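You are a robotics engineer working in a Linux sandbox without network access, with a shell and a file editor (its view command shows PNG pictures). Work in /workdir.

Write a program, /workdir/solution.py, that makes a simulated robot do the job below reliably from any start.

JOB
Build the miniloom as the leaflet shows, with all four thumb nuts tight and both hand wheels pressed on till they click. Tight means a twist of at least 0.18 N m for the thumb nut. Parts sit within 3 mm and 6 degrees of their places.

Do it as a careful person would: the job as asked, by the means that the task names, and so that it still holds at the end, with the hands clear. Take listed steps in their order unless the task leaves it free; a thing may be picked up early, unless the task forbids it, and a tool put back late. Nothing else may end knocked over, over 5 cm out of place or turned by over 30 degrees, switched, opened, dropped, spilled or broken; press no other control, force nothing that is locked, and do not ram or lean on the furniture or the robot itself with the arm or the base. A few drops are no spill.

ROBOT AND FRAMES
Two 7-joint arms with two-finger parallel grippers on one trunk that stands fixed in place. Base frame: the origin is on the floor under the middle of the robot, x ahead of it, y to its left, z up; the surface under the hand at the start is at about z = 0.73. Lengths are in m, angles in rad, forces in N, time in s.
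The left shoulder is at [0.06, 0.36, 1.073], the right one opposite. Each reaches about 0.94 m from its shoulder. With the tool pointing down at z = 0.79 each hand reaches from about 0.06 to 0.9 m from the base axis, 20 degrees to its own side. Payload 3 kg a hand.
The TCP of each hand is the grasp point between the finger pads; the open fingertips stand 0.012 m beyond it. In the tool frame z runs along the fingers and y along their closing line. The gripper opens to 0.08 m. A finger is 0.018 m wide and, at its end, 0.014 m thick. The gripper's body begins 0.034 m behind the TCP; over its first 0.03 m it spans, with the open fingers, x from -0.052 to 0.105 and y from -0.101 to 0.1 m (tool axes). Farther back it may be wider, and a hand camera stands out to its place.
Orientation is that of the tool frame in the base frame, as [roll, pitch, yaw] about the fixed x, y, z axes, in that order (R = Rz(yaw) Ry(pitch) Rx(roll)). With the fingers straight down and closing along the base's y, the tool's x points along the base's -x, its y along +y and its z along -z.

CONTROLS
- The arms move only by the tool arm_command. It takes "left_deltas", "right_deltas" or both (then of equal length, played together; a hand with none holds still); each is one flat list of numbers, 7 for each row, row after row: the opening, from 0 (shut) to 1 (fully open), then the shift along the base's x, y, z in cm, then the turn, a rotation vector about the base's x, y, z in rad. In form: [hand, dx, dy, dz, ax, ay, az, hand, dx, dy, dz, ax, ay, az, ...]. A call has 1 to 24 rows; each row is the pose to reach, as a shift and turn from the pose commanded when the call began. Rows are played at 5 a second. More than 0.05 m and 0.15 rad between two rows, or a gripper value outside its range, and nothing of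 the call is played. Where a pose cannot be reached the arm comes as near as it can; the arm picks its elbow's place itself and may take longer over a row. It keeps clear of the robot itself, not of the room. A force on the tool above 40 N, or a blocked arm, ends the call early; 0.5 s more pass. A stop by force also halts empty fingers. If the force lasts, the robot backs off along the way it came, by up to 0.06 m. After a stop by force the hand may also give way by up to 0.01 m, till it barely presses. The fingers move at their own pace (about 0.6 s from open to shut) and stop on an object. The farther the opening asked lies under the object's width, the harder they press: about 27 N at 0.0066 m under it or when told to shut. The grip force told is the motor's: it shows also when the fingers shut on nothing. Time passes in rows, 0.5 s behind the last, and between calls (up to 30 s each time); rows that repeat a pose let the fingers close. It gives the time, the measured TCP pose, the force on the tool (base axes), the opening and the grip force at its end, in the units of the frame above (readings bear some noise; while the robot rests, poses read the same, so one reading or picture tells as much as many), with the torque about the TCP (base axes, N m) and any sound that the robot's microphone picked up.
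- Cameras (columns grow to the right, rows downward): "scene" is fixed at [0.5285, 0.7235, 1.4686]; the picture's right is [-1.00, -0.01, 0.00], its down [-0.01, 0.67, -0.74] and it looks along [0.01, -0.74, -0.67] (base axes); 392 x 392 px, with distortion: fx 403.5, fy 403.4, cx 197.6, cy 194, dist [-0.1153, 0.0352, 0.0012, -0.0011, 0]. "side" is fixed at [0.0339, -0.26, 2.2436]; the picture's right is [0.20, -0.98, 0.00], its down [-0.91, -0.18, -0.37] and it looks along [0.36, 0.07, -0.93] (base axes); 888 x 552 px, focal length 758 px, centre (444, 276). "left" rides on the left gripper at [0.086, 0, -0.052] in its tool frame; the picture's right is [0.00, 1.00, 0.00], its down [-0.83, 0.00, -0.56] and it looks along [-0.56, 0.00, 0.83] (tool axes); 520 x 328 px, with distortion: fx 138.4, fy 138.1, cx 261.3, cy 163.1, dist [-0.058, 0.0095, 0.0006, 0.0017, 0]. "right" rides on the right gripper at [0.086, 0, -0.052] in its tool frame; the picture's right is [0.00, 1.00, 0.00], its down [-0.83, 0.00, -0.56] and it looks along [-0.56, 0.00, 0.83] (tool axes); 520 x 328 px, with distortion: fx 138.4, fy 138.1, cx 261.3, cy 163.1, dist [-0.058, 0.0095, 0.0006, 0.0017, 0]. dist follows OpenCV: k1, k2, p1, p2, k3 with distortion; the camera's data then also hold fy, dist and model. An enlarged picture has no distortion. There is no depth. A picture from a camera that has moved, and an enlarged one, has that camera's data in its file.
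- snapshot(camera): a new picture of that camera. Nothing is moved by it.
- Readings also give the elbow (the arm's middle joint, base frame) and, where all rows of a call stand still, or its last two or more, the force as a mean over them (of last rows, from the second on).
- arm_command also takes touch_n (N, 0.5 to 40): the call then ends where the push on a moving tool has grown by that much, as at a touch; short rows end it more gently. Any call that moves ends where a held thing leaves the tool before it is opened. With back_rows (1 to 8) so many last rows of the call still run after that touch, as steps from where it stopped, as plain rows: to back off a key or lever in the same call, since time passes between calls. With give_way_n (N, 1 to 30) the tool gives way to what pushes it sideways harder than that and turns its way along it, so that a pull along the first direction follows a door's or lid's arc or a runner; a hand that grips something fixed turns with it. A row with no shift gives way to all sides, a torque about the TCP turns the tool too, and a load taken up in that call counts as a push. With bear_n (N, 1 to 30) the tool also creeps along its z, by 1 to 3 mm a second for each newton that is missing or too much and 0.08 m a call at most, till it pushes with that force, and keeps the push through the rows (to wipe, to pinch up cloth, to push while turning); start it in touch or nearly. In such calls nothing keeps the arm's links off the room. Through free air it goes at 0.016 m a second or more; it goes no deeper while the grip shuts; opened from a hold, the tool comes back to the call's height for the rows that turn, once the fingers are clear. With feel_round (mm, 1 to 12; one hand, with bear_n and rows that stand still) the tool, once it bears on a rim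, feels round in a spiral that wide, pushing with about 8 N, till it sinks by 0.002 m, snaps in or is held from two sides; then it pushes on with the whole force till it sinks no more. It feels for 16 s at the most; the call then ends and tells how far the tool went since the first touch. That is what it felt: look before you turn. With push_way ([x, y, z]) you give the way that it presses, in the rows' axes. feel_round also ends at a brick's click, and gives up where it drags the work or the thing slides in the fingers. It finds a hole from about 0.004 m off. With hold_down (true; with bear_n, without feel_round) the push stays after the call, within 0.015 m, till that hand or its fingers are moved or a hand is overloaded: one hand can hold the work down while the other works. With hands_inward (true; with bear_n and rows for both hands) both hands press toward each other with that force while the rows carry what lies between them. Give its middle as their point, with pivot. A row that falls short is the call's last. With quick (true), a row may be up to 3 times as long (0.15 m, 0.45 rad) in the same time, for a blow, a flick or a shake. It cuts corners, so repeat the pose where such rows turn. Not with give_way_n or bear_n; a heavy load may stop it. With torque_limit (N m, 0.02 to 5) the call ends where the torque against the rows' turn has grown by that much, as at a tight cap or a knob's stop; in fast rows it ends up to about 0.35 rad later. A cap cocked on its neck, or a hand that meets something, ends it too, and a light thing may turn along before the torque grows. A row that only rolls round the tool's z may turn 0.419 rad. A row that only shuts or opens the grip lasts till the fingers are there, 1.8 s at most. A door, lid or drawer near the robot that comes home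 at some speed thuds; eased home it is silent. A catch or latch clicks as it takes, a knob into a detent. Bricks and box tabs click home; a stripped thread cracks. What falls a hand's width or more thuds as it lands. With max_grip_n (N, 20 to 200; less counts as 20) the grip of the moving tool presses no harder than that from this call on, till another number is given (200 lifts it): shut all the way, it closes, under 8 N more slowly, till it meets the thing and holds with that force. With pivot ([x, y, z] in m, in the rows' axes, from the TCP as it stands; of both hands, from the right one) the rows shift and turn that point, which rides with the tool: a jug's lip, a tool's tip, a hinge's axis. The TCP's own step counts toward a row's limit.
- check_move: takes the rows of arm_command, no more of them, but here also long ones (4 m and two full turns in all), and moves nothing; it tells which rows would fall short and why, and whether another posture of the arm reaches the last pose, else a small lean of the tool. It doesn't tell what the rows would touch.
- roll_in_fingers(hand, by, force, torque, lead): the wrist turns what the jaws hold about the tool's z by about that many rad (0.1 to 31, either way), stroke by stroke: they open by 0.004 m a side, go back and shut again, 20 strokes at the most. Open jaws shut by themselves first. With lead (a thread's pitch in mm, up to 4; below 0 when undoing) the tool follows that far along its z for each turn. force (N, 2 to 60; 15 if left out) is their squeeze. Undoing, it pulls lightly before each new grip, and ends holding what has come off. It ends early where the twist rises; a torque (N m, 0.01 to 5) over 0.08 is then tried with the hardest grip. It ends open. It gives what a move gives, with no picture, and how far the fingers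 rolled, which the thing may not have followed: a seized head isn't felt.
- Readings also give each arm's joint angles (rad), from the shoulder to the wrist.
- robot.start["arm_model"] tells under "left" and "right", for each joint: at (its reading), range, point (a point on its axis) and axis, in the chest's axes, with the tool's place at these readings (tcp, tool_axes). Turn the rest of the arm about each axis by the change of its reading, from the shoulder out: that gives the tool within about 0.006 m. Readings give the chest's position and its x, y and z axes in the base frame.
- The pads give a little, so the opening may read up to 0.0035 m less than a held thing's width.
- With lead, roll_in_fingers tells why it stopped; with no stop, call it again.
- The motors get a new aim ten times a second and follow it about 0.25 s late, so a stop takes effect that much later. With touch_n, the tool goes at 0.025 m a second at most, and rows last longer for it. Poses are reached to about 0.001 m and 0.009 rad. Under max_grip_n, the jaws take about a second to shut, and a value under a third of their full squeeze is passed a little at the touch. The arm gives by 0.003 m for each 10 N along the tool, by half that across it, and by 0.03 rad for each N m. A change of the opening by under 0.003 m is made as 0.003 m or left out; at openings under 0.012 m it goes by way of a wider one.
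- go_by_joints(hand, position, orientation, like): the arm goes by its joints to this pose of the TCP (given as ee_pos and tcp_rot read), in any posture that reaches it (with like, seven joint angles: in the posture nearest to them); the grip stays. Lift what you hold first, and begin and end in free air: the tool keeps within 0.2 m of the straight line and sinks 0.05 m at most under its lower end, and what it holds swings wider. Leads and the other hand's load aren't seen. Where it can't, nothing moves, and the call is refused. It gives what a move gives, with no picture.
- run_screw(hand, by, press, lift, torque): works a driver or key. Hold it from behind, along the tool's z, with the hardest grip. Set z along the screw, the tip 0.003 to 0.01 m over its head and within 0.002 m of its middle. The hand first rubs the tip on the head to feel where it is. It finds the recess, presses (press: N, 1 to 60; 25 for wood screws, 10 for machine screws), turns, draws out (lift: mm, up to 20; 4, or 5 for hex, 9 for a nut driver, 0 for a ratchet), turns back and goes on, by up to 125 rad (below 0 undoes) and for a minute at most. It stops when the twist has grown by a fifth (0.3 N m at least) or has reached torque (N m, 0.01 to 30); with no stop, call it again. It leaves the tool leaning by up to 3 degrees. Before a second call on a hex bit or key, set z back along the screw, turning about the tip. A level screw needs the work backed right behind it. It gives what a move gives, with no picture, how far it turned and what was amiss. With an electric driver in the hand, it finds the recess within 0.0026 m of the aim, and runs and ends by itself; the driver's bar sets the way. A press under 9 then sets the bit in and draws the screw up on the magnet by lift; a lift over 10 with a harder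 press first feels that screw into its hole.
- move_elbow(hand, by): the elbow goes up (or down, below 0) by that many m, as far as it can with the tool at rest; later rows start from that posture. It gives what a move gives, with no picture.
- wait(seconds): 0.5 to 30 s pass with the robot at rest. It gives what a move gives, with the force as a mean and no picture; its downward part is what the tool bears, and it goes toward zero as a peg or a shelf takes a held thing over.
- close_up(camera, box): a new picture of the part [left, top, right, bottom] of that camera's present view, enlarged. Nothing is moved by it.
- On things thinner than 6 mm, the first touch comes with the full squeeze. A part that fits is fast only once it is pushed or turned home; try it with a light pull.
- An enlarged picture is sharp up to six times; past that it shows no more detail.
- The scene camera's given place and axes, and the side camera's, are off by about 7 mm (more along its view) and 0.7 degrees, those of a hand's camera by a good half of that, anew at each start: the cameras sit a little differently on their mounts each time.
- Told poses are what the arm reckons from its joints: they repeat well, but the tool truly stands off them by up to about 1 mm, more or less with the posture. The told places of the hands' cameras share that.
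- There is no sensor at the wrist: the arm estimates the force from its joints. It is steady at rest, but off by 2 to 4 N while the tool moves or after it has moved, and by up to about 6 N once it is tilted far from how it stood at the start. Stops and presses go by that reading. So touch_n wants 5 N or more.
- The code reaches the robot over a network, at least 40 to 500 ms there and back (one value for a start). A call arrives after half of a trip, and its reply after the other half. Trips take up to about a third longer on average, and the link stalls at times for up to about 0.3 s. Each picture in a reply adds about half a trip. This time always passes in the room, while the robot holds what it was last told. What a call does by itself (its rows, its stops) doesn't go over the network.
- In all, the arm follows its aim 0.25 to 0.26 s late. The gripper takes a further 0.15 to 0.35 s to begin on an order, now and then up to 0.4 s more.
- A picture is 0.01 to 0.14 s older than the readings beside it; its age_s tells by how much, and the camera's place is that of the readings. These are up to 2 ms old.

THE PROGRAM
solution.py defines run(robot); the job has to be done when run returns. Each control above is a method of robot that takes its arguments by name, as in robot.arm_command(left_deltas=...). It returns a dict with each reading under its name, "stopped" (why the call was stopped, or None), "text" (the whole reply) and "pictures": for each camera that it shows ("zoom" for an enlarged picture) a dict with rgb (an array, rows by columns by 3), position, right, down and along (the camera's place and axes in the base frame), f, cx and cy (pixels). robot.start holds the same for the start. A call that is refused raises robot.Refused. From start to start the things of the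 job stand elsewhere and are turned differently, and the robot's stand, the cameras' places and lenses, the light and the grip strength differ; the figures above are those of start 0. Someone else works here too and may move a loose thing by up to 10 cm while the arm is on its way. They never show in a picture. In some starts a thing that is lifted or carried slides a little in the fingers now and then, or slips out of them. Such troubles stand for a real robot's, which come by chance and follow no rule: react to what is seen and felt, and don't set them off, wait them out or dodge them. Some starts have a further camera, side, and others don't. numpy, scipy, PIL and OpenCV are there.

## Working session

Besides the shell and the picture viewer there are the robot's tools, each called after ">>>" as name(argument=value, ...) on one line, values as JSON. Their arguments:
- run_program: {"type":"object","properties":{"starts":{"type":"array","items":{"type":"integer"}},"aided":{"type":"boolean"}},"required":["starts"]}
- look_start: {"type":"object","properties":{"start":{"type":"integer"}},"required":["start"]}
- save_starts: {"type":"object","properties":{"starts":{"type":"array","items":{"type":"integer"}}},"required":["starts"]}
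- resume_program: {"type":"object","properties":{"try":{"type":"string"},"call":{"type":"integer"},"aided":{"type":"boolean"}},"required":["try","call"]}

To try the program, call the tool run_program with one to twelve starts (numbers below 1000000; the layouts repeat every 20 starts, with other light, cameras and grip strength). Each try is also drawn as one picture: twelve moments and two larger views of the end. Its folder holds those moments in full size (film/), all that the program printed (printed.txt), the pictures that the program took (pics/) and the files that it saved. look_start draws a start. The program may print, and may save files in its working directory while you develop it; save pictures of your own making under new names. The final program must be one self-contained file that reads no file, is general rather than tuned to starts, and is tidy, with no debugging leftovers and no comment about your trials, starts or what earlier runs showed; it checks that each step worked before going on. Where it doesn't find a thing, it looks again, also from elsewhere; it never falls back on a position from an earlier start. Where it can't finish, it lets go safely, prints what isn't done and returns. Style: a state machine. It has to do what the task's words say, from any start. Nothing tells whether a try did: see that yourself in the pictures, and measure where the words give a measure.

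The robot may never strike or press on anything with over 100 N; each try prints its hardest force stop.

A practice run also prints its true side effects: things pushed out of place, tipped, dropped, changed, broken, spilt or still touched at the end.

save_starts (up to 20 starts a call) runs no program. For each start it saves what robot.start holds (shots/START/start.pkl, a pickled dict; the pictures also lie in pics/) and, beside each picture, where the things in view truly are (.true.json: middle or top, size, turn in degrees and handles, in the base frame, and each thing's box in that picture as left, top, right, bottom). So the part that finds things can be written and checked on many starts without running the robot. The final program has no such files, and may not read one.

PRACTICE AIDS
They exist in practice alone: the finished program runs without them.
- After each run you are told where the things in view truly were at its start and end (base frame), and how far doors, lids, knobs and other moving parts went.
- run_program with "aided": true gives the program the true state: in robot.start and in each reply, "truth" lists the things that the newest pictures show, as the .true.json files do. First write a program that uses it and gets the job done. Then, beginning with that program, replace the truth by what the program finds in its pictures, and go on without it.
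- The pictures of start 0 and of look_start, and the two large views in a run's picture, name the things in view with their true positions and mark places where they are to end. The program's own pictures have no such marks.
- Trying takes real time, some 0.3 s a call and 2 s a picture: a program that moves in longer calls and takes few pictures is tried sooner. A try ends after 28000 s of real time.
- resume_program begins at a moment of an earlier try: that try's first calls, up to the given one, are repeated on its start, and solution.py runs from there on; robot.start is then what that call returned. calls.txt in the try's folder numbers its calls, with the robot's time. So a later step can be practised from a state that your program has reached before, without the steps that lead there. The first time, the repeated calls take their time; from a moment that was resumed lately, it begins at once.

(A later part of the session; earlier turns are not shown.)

```bash
cd /workdir && ls && cat build.sh && wc -l src/*
```

```text
__pycache__
build.sh
dev.py
ed.py
f.sh
ins.py
lay.py
lg.sh
lib0.py
lint.py
m2.py
meas.py
mont.py
mounts0.pkl
par.sh
pics
res.sh
runs
shots
solution.py
src
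start0
t_cal.py
t_col.py
t_det.py
t_drop.py
t_fall.py
t_find.py
t_plan.py
t_why.py
tp.sh
tr.py
x_a0.py
x_dev.py
x_drop.py
x_survey.py
x_t.py
#!/bin/bash
cd /workdir; cat src/*.py "$@" > solution.py; python3 -m py_compile solution.py
   177 src/a_geom.py
   110 src/b_kit.py
   195 src/c_vision.py
   146 src/d_arm.py
   129 src/e_bench.py
   446 src/f_plan.py
   337 src/g_find.py
   648 src/h_build.py
  2188 total
```

```bash
cd /workdir && cat src/h_build.py | head -420
```

```text
# ---------------------------------------------------------------- the job, as a state machine

AHEAD = (120, 0, 400, 176)
BROAD = (10, 0, 510, 315)
WIDE = (50, 0, 470, 270)
ALONG = (130, 0, 390, 260)
TOUCH, FIRM_PUSH = 8, 31
TIGHT, THREAD_PITCH, STROKE = 0.21, 1.0, 2.4
FASTENED, ON_STUDS = ('nut', 'wheel'), ('keeper', 'rail')
LEEWAY = {'nut': 9.5, 'wheel': 4, 'heddle': 5.5}
MOST_MISHAPS, MOST_PLANS = 25, 120


class Mishap(Exception):
    """A step did not work; the machine recovers and plans anew."""


class Builder:
    """Each state is a method that returns the next state, or None at the end."""

    def __init__(self, robot):
        self.robot = robot
        self.arms = {hand: Arm(robot, hand) for hand in SIDES}
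        self.arm = self.bench = self.planner = self.job = None
        self.held, self.taken_at, self.braced = None, None, False
        self.leads, self.guesses, self.doubted, self.examined = [], [], [], []
        self.views, self.entries, self.flaws = [], [], []
        self.mishaps = self.plans = self.searches = self.sweeps = self.setbacks = self.attempts = 0
        self.height = self.proofs = 0

    def run(self):
        state = self.find_plate
        while state:
            state = self.step(state)

    def step(self, state):
        try:
            return state()
        except (Mishap, self.robot.Refused) as mishap:
            print(f'{state.__name__}: {mishap}')
            self.mishaps += 1
            return self.recover if self.mishaps < MOST_MISHAPS else self.finish

    # -- helpers

    def route(self, arm, start, goal, held=None):
        part = None if held is None else self.job.part
        load = [] if held is None else [carry(held, part.shape.skin)]
        return Relief(self.bench.bodies(part)).route(arm.hand, start, goal, load)

    def travel(self, arm, goal, held=None):
        corners = self.route(arm, arm.pose, goal, held) if self.bench else [goal, goal]
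        if corners is None:
            raise Mishap('no way leads there')
        self.follow(arm, corners, 0.045 if held is None else 0.03)

    def follow(self, arm, corners, stride):
        arm.raise_elbow()
        self.go(arm, *corners[:-1], stride=stride)
        arm.straighten()
        if length(corners[-1][:3, 3] - arm.pose[:3, 3]) > 3 * MM:
            self.go(arm, corners[-1], stride=0.014)

    @staticmethod
    def go(arm, *corners, **options):
        stopped = arm.move(*corners, **options)
        if stopped:
            raise Mishap(stopped)

    def park(self, arm):
        if length(arm.pose[:3, 3] - PARKED[arm.hand][:3, 3]) > 0.03:
            self.travel(arm, PARKED[arm.hand])

    def take_arm(self, hand):
        self.park(self.arms['left' if hand == 'right' else 'right'])
        self.arm = self.arms[hand]
        return self.arm

    def view_from(self, hand, eye, rotation=DOWN, points=None):
        """A view, of the points or of all that is below, from that place or from as near to it as the arm reaches."""
        arm, tool = self.take_arm(hand), pose(eye, rotation) @ at(-86, 0, 52)
        ease = SHOULDERS[hand] + 0.45 * X - tool[:3, 3]
        choices = [shifted(tool, share * ease) for share in np.linspace(0, 1, 30)]
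        self.travel(arm, next((choice for choice in choices if reach_margin(hand, choice) > 0.015
                               and self.route(arm, arm.pose, choice)), choices[-1]))
        return arm.look(AHEAD if points is None else arm.window(points))

    def look_round(self, centre):
        """Views of a place on the table from four sides."""
        hand, views = 'left' if centre[1] > 0 else 'right', []
        for yaw in (0.9, 0.1, -0.8, -1.9):
            swing = turn(Z * yaw * SIDES[hand]) @ turn(Y * -0.15)
            views.append(self.view_from(hand, np.r_[centre[:2], TABLE_Z] + swing @ (-0.07, 0, 0.33), swing @ DOWN))
        return views

    def look_all_over(self, shift):
        views = []
        for row, y in enumerate((0.42, 0.2, -0.03, -0.27, -0.5)):
            for x, skew in ((-0.13, -0.04), (0.07, 0.04))[::BOTH[row % 2]]:
                eye = self.bench.origin[:3, 3] + (x, y + skew, 0.34) + shift
                views.append(self.view_from('left' if y > 0 else 'right', eye))
        return views

    def scene(self, views, *without):
        return Scene(views, self.bench.table, self.bench.bodies(*without))

    def lose(self, part, *frames):
        """Strikes a part off the bench, to be looked for round its last known pose and at the other poses."""
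        for parts in (self.bench.loose, self.bench.fitted):
            if part in parts:
                parts.remove(part)
        self.leads.append(part.centre)
        self.guesses += [(part.kind, frame) for frame in frames or [part.frame]]

    def goal(self, short=0.0):
        """The tool pose that holds the part so many mm short of its place."""
        target = self.job.target
        frame = target.frame if target.seat is None else self.bench.plate.frame @ target.seat
        return shifted(frame, way_out(self.job.kind, frame) * short * MM) @ inverse(self.held)

    def outward(self):
        return unit(self.goal(1)[:3, 3] - self.goal()[:3, 3])

    def shortfall(self):
        """How many mm the held part is still short of its place."""
        return (self.arm.pose[:3, 3] - self.goal()[:3, 3]) @ self.outward() / MM

    def aside(self):
        """How many mm the held part lies beside the way to its place."""
        return length((self.arm.pose - self.goal(self.shortfall()))[:3, 3]) / MM

    def measure_part(self, closely):
        """Finds the held part in a new picture, which it returns."""
        arm, part = self.arm, self.job.part
        self.check_grip()
        part.frame = arm.pose @ self.held
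        if closely and part.kind not in LONG_GRIPS:
            view = arm.look(arm.window(np.vstack([part.corners + 0.02 * way for way in (X, -X, Y, -Y, -2 * Z)])))
        else:
            view = arm.look(ALONG if closely else WIDE)
        self.held = fit_held(part, self.held, arm.pose, [view], self.bench.fitted).frame
        view.blockers.append((part.shape, arm.pose @ self.held))
        return view

    def measure(self, spread):
        """Finds the held part in a new picture, and the loom in all those taken since it was last touched."""
        self.views.append(self.measure_part(bool(self.views)))
        if not self.measure_loom(self.views, spread):
            raise Mishap('the loom is not where it was')
        if length(turn_of((self.held @ self.job.grasp.tool)[:3, :3])) > 0.26:
            self.give_up_hold(f'the {self.job.kind} has turned too far in the fingers')

    def give_up_hold(self, reason):
        self.setbacks = max(self.setbacks, 1)
        raise Mishap(reason)

    def measure_loom(self, views, spread, guess=None):
        loom = fit_loom(self.bench, views, spread, self.bench.plate.frame if guess is None else guess)
        if loom.quality > 0.4:
            self.bench.move_plate(loom.frame)
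        return loom.quality > 0.4

    def feel_in(self, enough):
        """While the part rests on a rim and still gets on, feels round for the opening."""
        before = np.inf
        while enough < self.shortfall() < before - 2 and self.holding():
            before = self.shortfall()
            self.arm.play([self.arm.pose] * 3, bear_n=TOUCH, feel_round=3, push_way=(-self.outward()).tolist())

    def holding(self):
        return self.arm.holds(self.job.grasp.width, self.job.grasp.rough)

    def check_grip(self):
        if not self.holding():
            raise Mishap(f'the {self.job.kind} is not in the fingers')

    # -- getting to know the table

    def find_plate(self):
        arm = self.take_arm('right')
        for place in ((0.52, -0.06, 1.14), (0.45, -0.2, 1.2), (0.45, 0.1, 1.2)):
            self.travel(arm, pose(place + 0.01 * self.mishaps * Y, DOWN))
            plate = find_base(arm.look(BROAD), [])
            if plate is not None:
                self.bench = Bench(plate)
                return self.calibrate
        raise Mishap('the base plate is not to be seen')

    def calibrate(self):
        """Looks at the plate with each wrist turned four ways, to learn how its camera sits."""
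        plate, plates = self.bench.plate.frame, []
        for hand in ('right', 'left'):
            views = []
            for yaw, tilt in ((-1.4, 0), (0, 0.25), (0, -0.3), (0.9, 0)):
                swing = turn(Z * yaw * SIDES[hand]) @ turn(Y * tilt)
                views.append(self.view_from(hand, plate[:3, 3] + swing @ (-0.06, 0, 0.25), swing @ DOWN))
            starts = [shifted(plate, 0.012 * way) for way in (0 * X, X, -X, Y, -Y)]
            agreement, mount, plate = max((fit_mount(views, start) for start in starts), key=lambda found: found[0])
            if agreement < 0.6:
                raise Mishap('the plate does not look the same from all sides')
            self.arm.mount = mount
            plates.append(plate)
        self.bench = Bench(nudged(plates[0], step_between(*plates) / 2))
        self.planner = Planner(self.bench)
        return self.survey

    def survey(self):
        """Looks over the whole table, from new places each time."""
        bench = self.bench
        views = self.look_all_over(((0, 0, 0), (0.04, -0.1, -0.03), (-0.03, 0.09, -0.03))[self.sweeps % 3])
        self.sweeps += 1
        if all(body.kind != 'leaflet' or body.centre[1] > bench.high[1] for body in bench.fixed):
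            bench.fixed.append(find_leaflet(views, bench.origin))
        for upright in (False, True) if bench.loose or bench.fitted else (True,):
            self.leads += find_parts(bench, views, -np.inf, np.inf, bench.rests, upright)
        return self.plan

    def search(self):
        """Looks round a place for missing parts, however they lie."""
        centre = self.leads[0]
        self.leads = [lead for lead in self.leads if length((lead - centre)[:2]) > 0.05]
        views = self.look_round(centre)
        if length((centre - self.bench.plate.centre)[:2]) < 0.2:
            self.measure_loom(views, 6)
        self.searches += 1
        for upright in (False, True):
            leads = find_parts(self.bench, views, centre[:2] - 0.28, centre[:2] + 0.28, self.guesses + self.bench.rests, upright)
            self.leads += [lead for lead in leads if length((lead - centre)[:2]) > 0.05 and self.searches < 6]
        return self.plan

    def examine_beam(self):
        """Looks closely at both ends of a beam, to be sure which has the long tip."""
        beam = self.examined[-1]
        views = [self.view_from('left' if beam.centre[1] > 0 else 'right', np.r_[beam.centre[:2] - (0.05, 0), TABLE_Z + 0.28],
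                                points=carry(beam.frame, 1.25 * beam.shape.corners))]
        scene = self.scene(views, beam)
        sighting = scene.locate('beam', beam.frame, 5)
        if sighting.sure > 0.45:
            beam.frame = max((sighting.frame, sighting.frame @ at(0, 0, 0, 180)), key=scene.tip_shows)
        return self.plan

    # -- mishaps

    def recover(self):
        arm, job = self.arm, self.job
        if self.taken_at is not None:
            self.planner.bar(job.hand, self.taken_at)
        if self.held is not None:
            if self.holding():
                return self.withdraw
            job.part.frame, self.held = arm.pose @ self.held, None
            self.lose(job.part, job.source.frame, shifted(job.target.frame, (job.kind == 'nut') * 6.5 * MM * Z))
            arm.grip(min(arm.width + 0.012, (job.grasp.width + 8) * MM))
        self.unbrace()
        for other in self.arms.values():
            if length(other.pose[:3, 3] - MEETING) < 0.12:
                other.move(other.pose @ at(0, 0, -130), stride=0.02)
        if arm.pose[2, 3] < TABLE_Z + 0.2:
            arm.move(shifted(arm.pose, 0.06 * way_in(arm.pose)), stride=0.015)
        return self.plan if self.planner else self.find_plate

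    def withdraw(self):
        """Backs a held part away to try again; the second time, it is put down to be taken anew."""
        job, arm, bench = self.job, self.arm, self.bench
        self.setbacks += 1
        if self.setbacks > 4:
            return self.finish
        clear = ENTRIES[job.kind][0] + 10
        if length(arm.pose[:3, 3] - self.goal()[:3, 3]) < clear * MM:
            self.go(arm, shifted(arm.pose, self.outward() * (clear - self.shortfall()) * MM), stride=0.005)
        self.unbrace()
        self.take_arm(job.hand)
        if self.views and not self.measure_loom(self.views, 6):
            self.go(arm, shifted(arm.pose, 0.12 * Z))
            view = self.measure_part(False)
            if not self.measure_loom([view], 8):
                self.measure_loom([view], 8, find_base(view, bench.fixed))
        if self.setbacks > 1:
            self.planner.bar(job.hand, job.target.frame @ job.grasp.tool)
            refuge = self.planner.refuge(job, self.held)
            if refuge:
                job.target, job.sequel = refuge, None
        return self.carry

    # -- one transfer

    def plan(self):
        bench, kind = self.bench, self.bench.next_kind()
        self.plans, self.taken_at = self.plans + 1, None
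        if kind is None or self.plans > MOST_PLANS:
            return self.finish
        if any(map(bench.unfound, SEATS)):
            if self.leads:
                return self.search
            if self.sweeps < (3 if bench.unfound(kind) else 2):
                return self.survey
        else:
            self.leads, self.guesses, self.sweeps, self.searches = [], [], 0, 0
        for part, seat, twist in itertools.product(bench.loose, bench.free_seats(kind), likenesses(kind)):
            if part.kind == kind not in FASTENED and part.upright and part.off(bench.plate.frame @ seat @ twist) < 2:
                bench.seat(part, seat @ twist)
                return self.plan
        for part in bench.loose:
            if part.kind == kind == 'beam' and part not in self.examined:
                self.examined.append(part)
                return self.examine_beam
        self.views, self.setbacks = [], 0
        self.job = self.planner.next_transfer(kind) if any(part.kind == kind for part in bench.loose) else None
        if self.job is None and self.mishaps < MOST_MISHAPS:
            for part in [part for part in bench.loose if part.kind == kind]:
                self.lose(part)
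            self.planner.barred, self.mishaps = [], self.mishaps + 5
            return self.plan
        return self.approach if self.job else self.finish

    def approach(self):
        """Goes over the part if the arm can follow the whole transfer; if not from here, perhaps from nearer by."""
        job = self.job
        arm = self.take_arm(job.hand)
        pick, place = (site.frame @ job.grasp.tool for site in (job.source, job.target))
        nearer = pose((0.45, 0.6 * pick[1, 3], TABLE_Z + 0.24), pick[:3, :3])
        for last in (False, True):
            there = self.route(arm, arm.pose, shifted(pick, 0.07 * way_in(pick)))
            onward = self.route(arm, pick, place, inverse(job.grasp.tool))
            reached = there and arm.can_follow(there + [pick])
            if reached and onward and arm.can_follow(there + onward):
                job.part.frame, arm.opening = job.source.frame, min(job.source.opening(job.grasp), FULL_OPENING)
                self.taken_at = pick
                self.follow(arm, there, 0.045)
                return self.inspect
            way = None if last else self.route(arm, arm.pose, nearer)
            if way and arm.can_follow(way):
                self.follow(arm, way, 0.045)
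        self.planner.bar(job.hand, place if reached else pick)
        return self.plan

    def inspect(self):
        """Finds the part anew from right over it, and sees whether its neighbours are still in their places."""
        job, arm, part = self.job, self.arm, self.job.part
        views = [arm.look(WIDE)] + ([] if job.kind in LONG_GRIPS else [arm.look(arm.window(part.corners))])
        bare = self.scene(views[:1], *self.bench.loose)
        gone = [other for other in self.bench.loose if other is not part and bare.support(other.kind, other.frame) < -0.5
                and all(length(other.centre - place) > 0.01 for place in self.doubted)]
        self.doubted += [other.centre for other in gone]
        scene = self.scene(views, part)
        sighting = scene.locate(part.kind, part.frame, 5)
        if sighting.fit.count > 15 and sighting.sure < 0.45:
            gone.append(part)
        for other in gone:
            self.lose(other)
        found = sighting.frame if sighting.fit.count > 15 else part.frame
        spins = part.kind == 'nut' or part.kind == 'wheel' and not part.upright
        turned = scene.right_way_round(part.kind, sighting).frame if spins and not gone else found
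        if turned[2, :3] @ found[2, :3] < -0.9 and np.abs(found[2, :3]).max() > 0.99:
            part.frame = turned
            return self.plan
        part.frame = pose(found[:3, 3], part.frame[:3, :3]) if spins else found
        job.source = self.planner.source(part)
        return self.plan if gone or job.source.gaps(job.grasp).min() < -1 * MM else self.grasp

    def grasp(self):
        job, arm = self.job, self.arm
        tool = job.part.frame @ job.grasp.tool
        up = way_in(tool)
        arm.move(shifted(tool, 0.06 * up), shifted(tool, 0.025 * up), stride=0.005, touch_n=TOUCH) \
            or arm.move(shifted(tool, 0.021 * up), tool, stride=0.005, touch_n=TOUCH)
        self.taken_at = tool
        if arm.pose[2, 3] - tool[2, 3] > 3 * MM:
            raise Mishap(f'the hand touched something over the {job.kind}')
        centred = (job.kind == 'nut', True, False)
        self.held = shifted(inverse(job.grasp.tool), np.where(centred, 0, carry(inverse(arm.pose), tool[:3, 3])))
        arm.grip(0)
        self.check_grip()
        slides = job.kind == 'heddle' and job.part.upright and job.target.seat is None and not job.sequel
        return self.slide if slides else self.lift

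    def slide(self):
        arm = self.arm
        shift = self.job.target.frame[:3, 3] - self.job.source.frame[:3, 3]
        along = self.job.part.frame[:3, 0]
        end = shifted(arm.pose, along * (along @ shift))
        self.go(arm, shifted(arm.pose, 3 * MM * Z), shifted(end, 3 * MM * Z), end, stride=0.008)
        return self.release

    def lift(self):
        job, arm = self.job, self.arm
        self.go(arm, shifted(arm.pose, 0.02 * way_out(job.kind, job.part.frame)), stride=0.005)
        self.check_grip()
        return self.carry

    def carry(self):
        job, self.taken_at = self.job, None
        if job.sequel:
            self.travel(self.arm, self.goal(), self.held)
            return self.hand_over
        if job.target.seat is None:
            self.travel(self.arm, self.goal(40), self.held)
            return self.lay_down if job.grasp.rough else self.set_down
        self.entries, self.attempts, self.arm.sounds = list(ENTRIES[job.kind]), 0, ''
        return self.sight

    def hand_over(self):
        """The other hand takes the part in the air; only then does this one let go."""
        giver, taker, sequel = self.arm, self.arms[self.job.sequel.hand], self.job.sequel
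        self.measure_part(True)
        self.go(giver, self.goal(), stride=0.01)
        tool = giver.pose @ self.held @ sequel.grasp.tool
        ready = tool @ at(0, 0, -130)
        taker.opening = opening = (sequel.grasp.width + 12) * MM
        self.go(taker, shifted(ready, SIDES[taker.hand] * 0.1 * Y), ready, tool @ at(0, 0, -50))
        stopped = taker.move(tool, stride=0.005, touch_n=TOUCH)
        if not stopped:
            taker.grip(0)
        if stopped or not taker.holds(sequel.grasp.width):
            taker.grip(opening)
            self.go(taker, ready)
            raise Mishap(f'the other hand could not take the {sequel.kind}')
        giver.grip((self.job.grasp.width + 12) * MM)
```

```bash
cd /workdir && sed -n 420,650p src/h_build.py; cat x_dev.py
```

```text
        giver.grip((self.job.grasp.width + 12) * MM)
        self.job, self.arm, self.held = sequel, taker, inverse(sequel.grasp.tool)
        back = giver.pose @ at(0, 0, -130)
        self.go(giver, back, shifted(back, SIDES[giver.hand] * 0.1 * Y), stride=0.02)
        self.park(giver)
        self.measure_part(True)
        return self.carry

    def sight(self):
        """Hovers beside the seat, so that the part does not hide it."""
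        hover = self.goal(self.entries[0] + 22)
        side = hover[:3, 1] * np.sign(hover[:3, 1] @ (self.bench.plate.centre - hover[:3, 3]))
        self.travel(self.arm, shifted(hover, side * 0.04 * (self.job.kind == 'frame')), self.held)
        self.views = []
        self.measure(6)
        return self.brace if self.job.kind == 'wheel' and not self.braced else self.align

    def brace(self):
        """The left hand takes hold of the left side of the loom, opposite the wheel's seat."""
        left = self.arms['left']
        hold = levelled(self.bench.plate.frame) @ at(np.sign(self.job.target.seat[0, 3]) * 36, 90, 63) @ pose(rotation=DOWN)
        left.opening = 0.034
        self.travel(left, shifted(hold, 0.035 * Z))
        self.braced = True
        self.go(left, hold, stride=0.005, touch_n=TOUCH)
        left.grip(0)
        if not left.holds(16):
            raise Mishap('the left hand has no hold on the loom')
        self.views = []
        return self.align

    def unbrace(self):
        left = self.arms['left']
        if self.braced:
            left.grip(0.034)
            left.move(shifted(left.pose, 0.07 * Z))
            self.braced = False

    def set_down(self):
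        self.measure_part(True)
        self.arm.move(self.goal(25), self.goal(-1), stride=0.005, touch_n=TOUCH)
        if self.job.kind in dict(RESTING):
            self.feel_in(4)
        self.check_grip()
        if self.shortfall() > 5 + 5 * self.setbacks:
            raise Mishap(f'something is in the way of the {self.job.kind}')
        return self.release

    def lay_down(self):
        """Lets a roughly held part settle on the table, where it is then looked for anew."""
        job, arm = self.job, self.arm
        arm.move(self.goal(25), self.goal(), stride=0.005, touch_n=TOUCH)
        arm.grip(job.target.opening(job.grasp))
        job.part.frame, self.held = job.target.frame, None
        self.lose(job.part)
        raise Mishap(f'the {job.kind} had to be laid down')

    def align(self):
        """Hovers just short of the seat until a picture asks for no more than a small correction."""
        hover = self.entries[0] + 5
        for _ in range(3):
            self.go(self.arm, self.goal(hover + 10), self.goal(hover), stride=0.005)
            self.measure(2.5)
            if length(step_between(self.arm.pose, self.goal(hover)) * (1, 1, 1, 0.1, 0.1, 0.1)) < 4 * MM:
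                break
        self.arm.move(self.goal(hover - 2.5), stride=0.003, touch_n=TOUCH)
        return self.thread if self.job.kind in ON_STUDS else self.insert

    def thread(self):
        """Stirs the part onto its two studs, at first only so far that it can't jam if one end stays up."""
        arm, part, entry = self.arm, self.job.part, self.entries[0]
        radius = (1.2, 1.2, 1.8, 0.8, 1.5)[self.attempts] * MM
        angles = np.arange(20) * np.pi / 3 + 2.4 * self.attempts
        stir = [nudged(self.goal(short), np.r_[turn(Z * angle) @ X * radius, Z * 0.006 * np.sin(0.7 * angle)])
                for short, angle in zip(np.linspace(entry + 1, entry - 4, len(angles)), angles)]
        arm.play(stir + [self.goal(entry - 5.5)] * 2, touch_n=1.5 * TOUCH)
        self.measure_part(True)
        part.frame = arm.pose @ self.held
        if part.off(self.goal() @ self.held) > entry - 1.5:
            return self.retry
        arm.move(self.goal(entry - 6), self.goal(-2), stride=0.003, touch_n=TOUCH)
        self.feel_in(3)
        return self.release

    def insert(self):
        arm, kind, entry = self.arm, self.job.kind, self.entries[0]
        depth, leeway = self.entries[1] + 5 if self.entries[1:] else -2, LEEWAY.get(kind, 3)
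        arm.move(self.goal(entry + 2), self.goal(depth), stride=0.003, touch_n=TOUCH)
        self.feel_in(max(depth, 0) + leeway)
        self.check_grip()
        if self.aside() > 3:
            self.views = []
            self.measure(7)
        self.height = self.shortfall()
        if not -4 < self.height < max(depth, 0) + leeway or self.aside() > 3.5 + self.attempts + 2 * (kind == 'heddle'):
            return self.retry
        if kind == 'nut' and self.height < 2:
            self.give_up_hold('the nut does not take the thread')
        self.entries, self.attempts, self.proofs = self.entries[1:], 0, 0
        return self.align if self.height > leeway else {'nut': self.screw, 'wheel': self.press}.get(kind, self.release)

    def retry(self):
        self.attempts += 1
        if self.attempts > (4 if self.job.kind in ON_STUDS else 2):
            raise Mishap(f'the {self.job.kind} does not go in')
        back = self.entries[0] + 10 - self.shortfall()
        self.go(self.arm, shifted(self.arm.pose, self.outward() * back * MM), stride=0.004)
        self.views = []
        self.measure(5)
        return self.align

    def screw(self):
        """One stroke of the wrist. A nut is tight once it has twice withstood the twist and then held against the hand."""
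        arm = self.arm
        arm.grip(0)
        withstood = (self.height < 2 or self.attempts > 8) and arm.twist(0.7, swing=0.035, torque_limit=TIGHT)
        angle = min(STROKE - arm.roll, 0.8 if withstood else np.inf)
        arm.twist(angle, 0.8 * MM, 0.06 if withstood else 0.41)
        self.height = max(self.height - THREAD_PITCH * angle / (2 * np.pi), 0.3)
        borne = arm.torque[2]
        arm.grip(0.037)
        self.proofs += bool(withstood) and borne - arm.torque[2] > 0.08
        self.attempts += 1
        if self.proofs < 2 and self.attempts < 24:
            return self.regrip
        if self.proofs < 2:
            self.flaws.append('a thumb nut did not prove tight')
        return self.release

    def regrip(self):
        """Turns the open hand back and sees how far the nut has come."""
        arm, nut = self.arm, self.job.part
        if arm.roll > STROKE - 1.5:
            arm.twist(-STROKE - arm.roll)
        nut.frame = self.goal(self.height) @ self.held
        if self.attempts % 2:
            view = arm.look(arm.window(carry(nut.frame, 2 * nut.shape.corners)))
            found = fit([(nut.shape, ALONE)], nut.frame, [view], [], (0.3, 0.3, 4, 0.1, 0.1, 0.1), (4, 3, 2, 1, 1))
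            if found.quality > 0.5:
                self.height = max(self.height + 0.7 * (found.frame[2, 3] - nut.frame[2, 3]) / MM, 0.3)
        above = self.goal(self.height) @ self.held @ self.job.grasp.tool
        arm.play([pose(above[:3, 3], turn(Z * lean_and_yaw(arm.hand, arm.pose)[1]) @ DOWN)])
        return self.screw

    def press(self):
        """Pushes the wheel along its axle till it clicks; if it does not, again with the shut fingertips."""
        arm, out = self.arm, self.outward()
        while 'snap' not in arm.sounds and arm.force @ out < FIRM_PUSH + 2 * self.attempts and self.shortfall() > -30:
            if arm.move(shifted(arm.pose, -2 * MM * out), stride=MM):
                break
        arm.move(shifted(arm.pose, out * (arm.force @ out) * 0.45 * MM), stride=0.003)
        if 'snap' in arm.sounds:
            return self.release
        self.attempts += 1
        if self.attempts > 2:
            raise Mishap('the wheel does not click')
        if self.attempts == 1:
            arm.grip(0.055)
            self.go(arm, shifted(self.goal(25), -0.002 * Z), stride=0.008)
            arm.grip(0)
            arm.move(shifted(self.goal(-10), -0.002 * Z), stride=0.003, touch_n=TOUCH)
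        return self.press

    def release(self):
        job, arm, out = self.job, self.arm, self.outward()
        job.part.frame, self.held = job.target.frame, None
        if job.target.seat is not None:
            self.bench.seat(job.part, job.target.seat)
        arm.grip(job.target.opening(job.grasp))
        arm.move(shifted(arm.pose, 0.015 * out), shifted(arm.pose, 0.015 * out + 0.055 * Z), stride=0.012)
        self.unbrace()
        return self.centre if job.kind == 'heddle' and job.target.seat is not None else self.check

    def centre(self):
        """The heddle has play along its length. If it lies off the middle, it is taken once more and shifted."""
        job, arm, views = self.job, self.arm, [self.arm.look(WIDE)]
        self.measure_loom(views, 6)
        found, along = self.scene(views, job.part).locate(job.kind, job.part.frame, 4), job.part.frame[:3, 0]
        off = along * (along @ (found.frame[:3, 3] - job.part.centre))
        self.attempts += 1
        if length(off) < 1.5 * MM or self.attempts > 3:
            return self.check
        tool = shifted(job.part.frame @ job.grasp.tool, off)
        if not arm.move(shifted(tool, 0.03 * Z), tool, stride=0.005, touch_n=TOUCH):
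            arm.grip(0)
            arm.move(shifted(arm.pose, MM * Z), shifted(arm.pose, MM * Z - off), stride=MM)
            arm.grip(job.target.opening(job.grasp))
        arm.move(shifted(tool, 0.07 * Z), stride=0.012)
        return self.centre

    def check(self):
        """Sees that the part is where it was put, if need be from more sides; with the heddle, the blocks too.
        Nuts and wheels have shown it by holding."""
        def in_place(part):
            sighting = self.scene(views, part).locate(part.kind, part.frame, 3)
            return sighting.fit.quality > 0.62 and part.off(sighting.frame) < (2.8 if fitted else 4)

        job, views = self.job, [self.arm.look(WIDE)]
        fitted, unsure = job.part.seat is not None, [job.part]
        if fitted:
            self.measure_loom(views, 6)
            unsure = [] if job.kind in FASTENED else self.bench.fitted[-3:] if job.kind == 'heddle' else unsure
        unsure = [part for part in unsure if not in_place(part)]
        if fitted and unsure:
            views = self.look_round(job.part.centre)
            self.measure_loom(views, 6)
        for part in [part for part in unsure if not in_place(part)]:
            print(f'check: the {part.kind} is not where it was put')
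            self.lose(part)
        return self.plan

    def finish(self):
        """Sets down whatever is still held, takes the hands away and tells what is not done."""
        with contextlib.suppress(Mishap, self.robot.Refused):
            if self.held is not None:
                self.arm.move(shifted(self.arm.pose, (TABLE_Z - self.arm.pose[2, 3]) * Z), stride=0.005, touch_n=TOUCH)
                self.arm.grip(self.arm.width + 0.012)
            self.unbrace()
        for arm in self.arms.values():
            with contextlib.suppress(Mishap, self.robot.Refused):
                self.park(arm)
        missing = [kind for kind in SEATS for _ in (self.bench.free_seats(kind) if self.bench else SEATS[kind])]
        undone = self.flaws + (['not fitted: ' + ', '.join(missing)] if missing else [])
        print('; '.join(undone) or 'The miniloom is built.')
        return None


def run(robot):
    Builder(robot).run()


# ======== dev hooks
import pickle,time,zlib,base64
DEV={'calls':0,'n':0,'t':time.time(),'reply':{}}
def r1(x,n=1): return np.round(np.asarray(x,float),n).tolist()
class Spy:
    def __init__(s,r): s._r=r; s.start=r.start; s.Refused=r.Refused
    def __getattr__(s,n):
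        def f(**k):
            DEV['calls']+=1; r=getattr(s._r,n)(**k)
            if n in('close_up','snapshot'): DEV['meta']={a:b for a,b in list(r['pictures'].values())[-1].items() if a!='rgb'}; DEV['meta']['truth']=r.get('truth')
            if 'time_s' in r: DEV['reply']=r
            if r.get('stopped'): log('   stop:',r['stopped'][:110])
            if 'feel_round' in k: log('   feel:',' | '.join(l for l in r['text'].split('\n') if not l.startswith(('left','right_','time_s','chest','right joints')))[:400])
            if r.get('stopped') and DEV['B'].held is not None: log('      at',r1((np.array(r[DEV['B'].arm.hand+'_ee_pos'])-DEV['B'].goal()[:3,3])*1e3))
            if 'out of reach' in r['text']: log('   reach:',[l for l in r['text'].split('\n') if 'out of reach' in l][0][:250])
            if n=='check_move' and 'fall short' in r['text']: log('   check:',r['text'][:260])
            for l in r['text'].split('\n'):
                if any(w in l for w in ('sound','click','thud','crack','hear')): log('   heard:',l[:200])
            return r
        return f
LOG=open('log.txt','w')
def log(*a): print(*a,file=LOG,flush=True)
def draw(name,views,bodies,others=()):
    ims=[]
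    for v in views:
        s=min(780/v.rgb.shape[1],492/v.rgb.shape[0]); im=cv2.resize(v.rgb[...,::-1].astype(np.uint8),None,fx=s,fy=s,interpolation=cv2.INTER_CUBIC)
        bl=v.blockers; v.blockers=bl[:2]; bs=bl[2:]+bodies
        for i,(sh,T) in enumerate(bs):
            e=Edges(v,sh,T,[b for k,b in enumerate(bs) if k!=i]+list(others))
            for p,o in zip(v.project(carry(T,sh.points[e.index]))[0],e.outline): cv2.circle(im,tuple(int(x) for x in ((p+.5)*s-.5)*16),14,((255,0,255) if i==0 else (255,0,0)) if o else (255,255,0),-1,cv2.LINE_AA,4)
        v.blockers=bl; c=np.zeros((492,780,3),np.uint8); c[:im.shape[0],:im.shape[1]]=im[:492,:780]; ims.append(c)
    cv2.imwrite(f"o{DEV['calls']:03d}_{name}.jpg",np.hstack(ims))
_locate,_fit_held,_fit_loom,_step=Scene.locate,fit_held,fit_loom,Builder.step
def locate(S,kind,frame,spread):
    x=_locate(S,kind,frame,spread)
    if DEV['state'] in('inspect','check'):
        log('   locate',kind,r1([x.sure,x.fit.quality,x.support],2),r1(step_between(frame,x.frame)*1e3)); draw(kind,S.views[:2],[(SHAPES[kind],x.frame)],S.known)
    return x
Scene.locate=locate; _bo=Scene.best_of
def bo(S,kind,frames,upright):
    x=_bo(S,kind,frames,upright)
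    if x and x.sure>.4 and DEV['B'].job:
        log('   cand',kind,upright,r1([x.sure,x.fit.quality,x.support],2),r1(x.frame[:3,3]*1e3,0),r1(x.frame[2,:3],2))
        if x.sure>LIKELY: draw('found_'+kind,S.nearest(x.frame[:3,3])[:2],[(SHAPES[kind],x.frame)],S.known)
    return x
Scene.best_of=bo
def fit_held(part,held,tool,views,others):
    F=_fit_held(part,held,tool,views,others); log('   held',r1([F.quality,F.weakest],2),F.count,r1(step_between(held,F.frame)*1e3)); return F
def fit_loom(bench,views,spread,plate):
    F=_fit_loom(bench,views,spread,plate); log('   loom',r1([F.quality,F.weakest],2),F.count,r1(step_between(bench.origin,F.frame)*1e3))
    draw('loom',views[-2:],[(bench.plate.shape,F.frame)]+[(p.shape,F.frame@p.seat) for p in bench.fitted]); return F
class Pk(pickle.Pickler):
    def persistent_id(s,o):
        if isinstance(o,Spy): return ('robot',)
        if isinstance(o,type) and globals().get(o.__name__) is o and o.__name__!='Rotation': return ('class',o.__name__)
        if isinstance(o,Shape) and o in SHAPES.values(): return ('shape',next(k for k,v in SHAPES.items() if v is o))
        if isinstance(o,np.ndarray) and o.size>20000: return ('zeros',o.shape)
def unpk(f,robot):
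    class U(pickle.Unpickler):
        def persistent_load(s,p): return robot if p[0]=='robot' else globals()[p[1]] if p[0]=='class' else SHAPES[p[1]] if p[0]=='shape' else np.zeros(p[1],np.float32)
    return U(f).load()
def dstep(B,state):
    n=state.__name__; DEV['B']=B; DEV['state']=n; j=B.job; x=''
    if j:
        for st in (j.source,j.target,(j.sequel or j).target): st.__dict__.pop('crowd',None)
    with open(f"s{DEV['calls']:03d}.pkl",'wb') as f: Pk(f).dump((B,n))
    if n=='approach':
        g=j.grasp.tool; x=f"== {j.hand} {j.kind} mid {inverse(g)[0,3]*1e3:.0f} pitch {np.degrees(np.arcsin(g[2,0])):.0f} cost {j.cost:.1f} from {r1((j.part.centre-B.bench.origin[:3,3])*1e3,0)} to {r1((j.target.frame[:3,3]-B.bench.origin[:3,3])*1e3,0)} {'HANDOVER' if j.sequel else 'ASIDE' if j.target.seat is None else ''}"
    elif B.held is not None and n not in('lift','carry','recover','withdraw'): x=f"short {B.shortfall():.1f} err {r1(step_between(B.goal(B.shortfall()),B.arm.pose)*1e3)} F {r1(B.arm.force)} w {B.arm.width*1e3:.1f}"
    if n in('screw','regrip','release') and j.kind=='nut': x+=f" h {B.height:.1f} proofs {B.proofs} roll {B.arm.roll:.1f} gf {DEV['reply'][B.arm.hand+'_gripper_force']}"
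    if n in('inspect','insert','thread','recover') and hasattr(B.arm,'joints'): x+=f" q {r1(B.arm.joints)}"
    log(f"{DEV['calls']} t{DEV['reply'].get('time_s',0):.0f} r{time.time()-DEV['t']:.0f} {n}",x)
    if STOP(B,n): return None
    out=_step(B,state)
    if n in('survey','search'): log('   MISSING',[k for k in SEATS if B.bench.unfound(k)],len(B.leads))
    return out
Builder.step=dstep
_look=Arm.look
def look(a,*p,**k):
    v=_look(a,*p,**k)
    with open('looks.pkl','ab') as f: pickle.dump((DEV['calls'],DEV['meta'],a.mount,a.pose,a.width),f)
    return v
Arm.look=look
def STOP(B,n): return False
RESUME=None
def EXP(B,n): return getattr(B,n)
def run(robot):
    robot=Spy(robot)
    if RESUME is None: return Builder(robot).run()
    import io
    B,n=unpk(io.BytesIO(zlib.decompress(base64.b64decode(RESUME[1]))),robot); DEV['calls']=RESUME[0]; DEV['B']=B
    state=EXP(B,n)
    while state: state=B.step(state)
def st(B,tag='',a=None):
    r=DEV['reply']; a=a or B.arm; print(tag,f"t{r['time_s']:.0f} r{time.time()-DEV['t']:.0f} short {B.shortfall():.1f} err {r1(step_between(B.goal(B.shortfall()),B.arm.pose)*1e3)} F {r1(a.force)} T {r[a.hand+'_wrist_torque']} w {a.width*1e3:.1f}")
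def txt(): t=DEV['reply']['text']; print('  >>',' | '.join(l for l in t.split('\n') if not l.startswith(('left_','right_','time_s','chest','Waits')))[:700])
```

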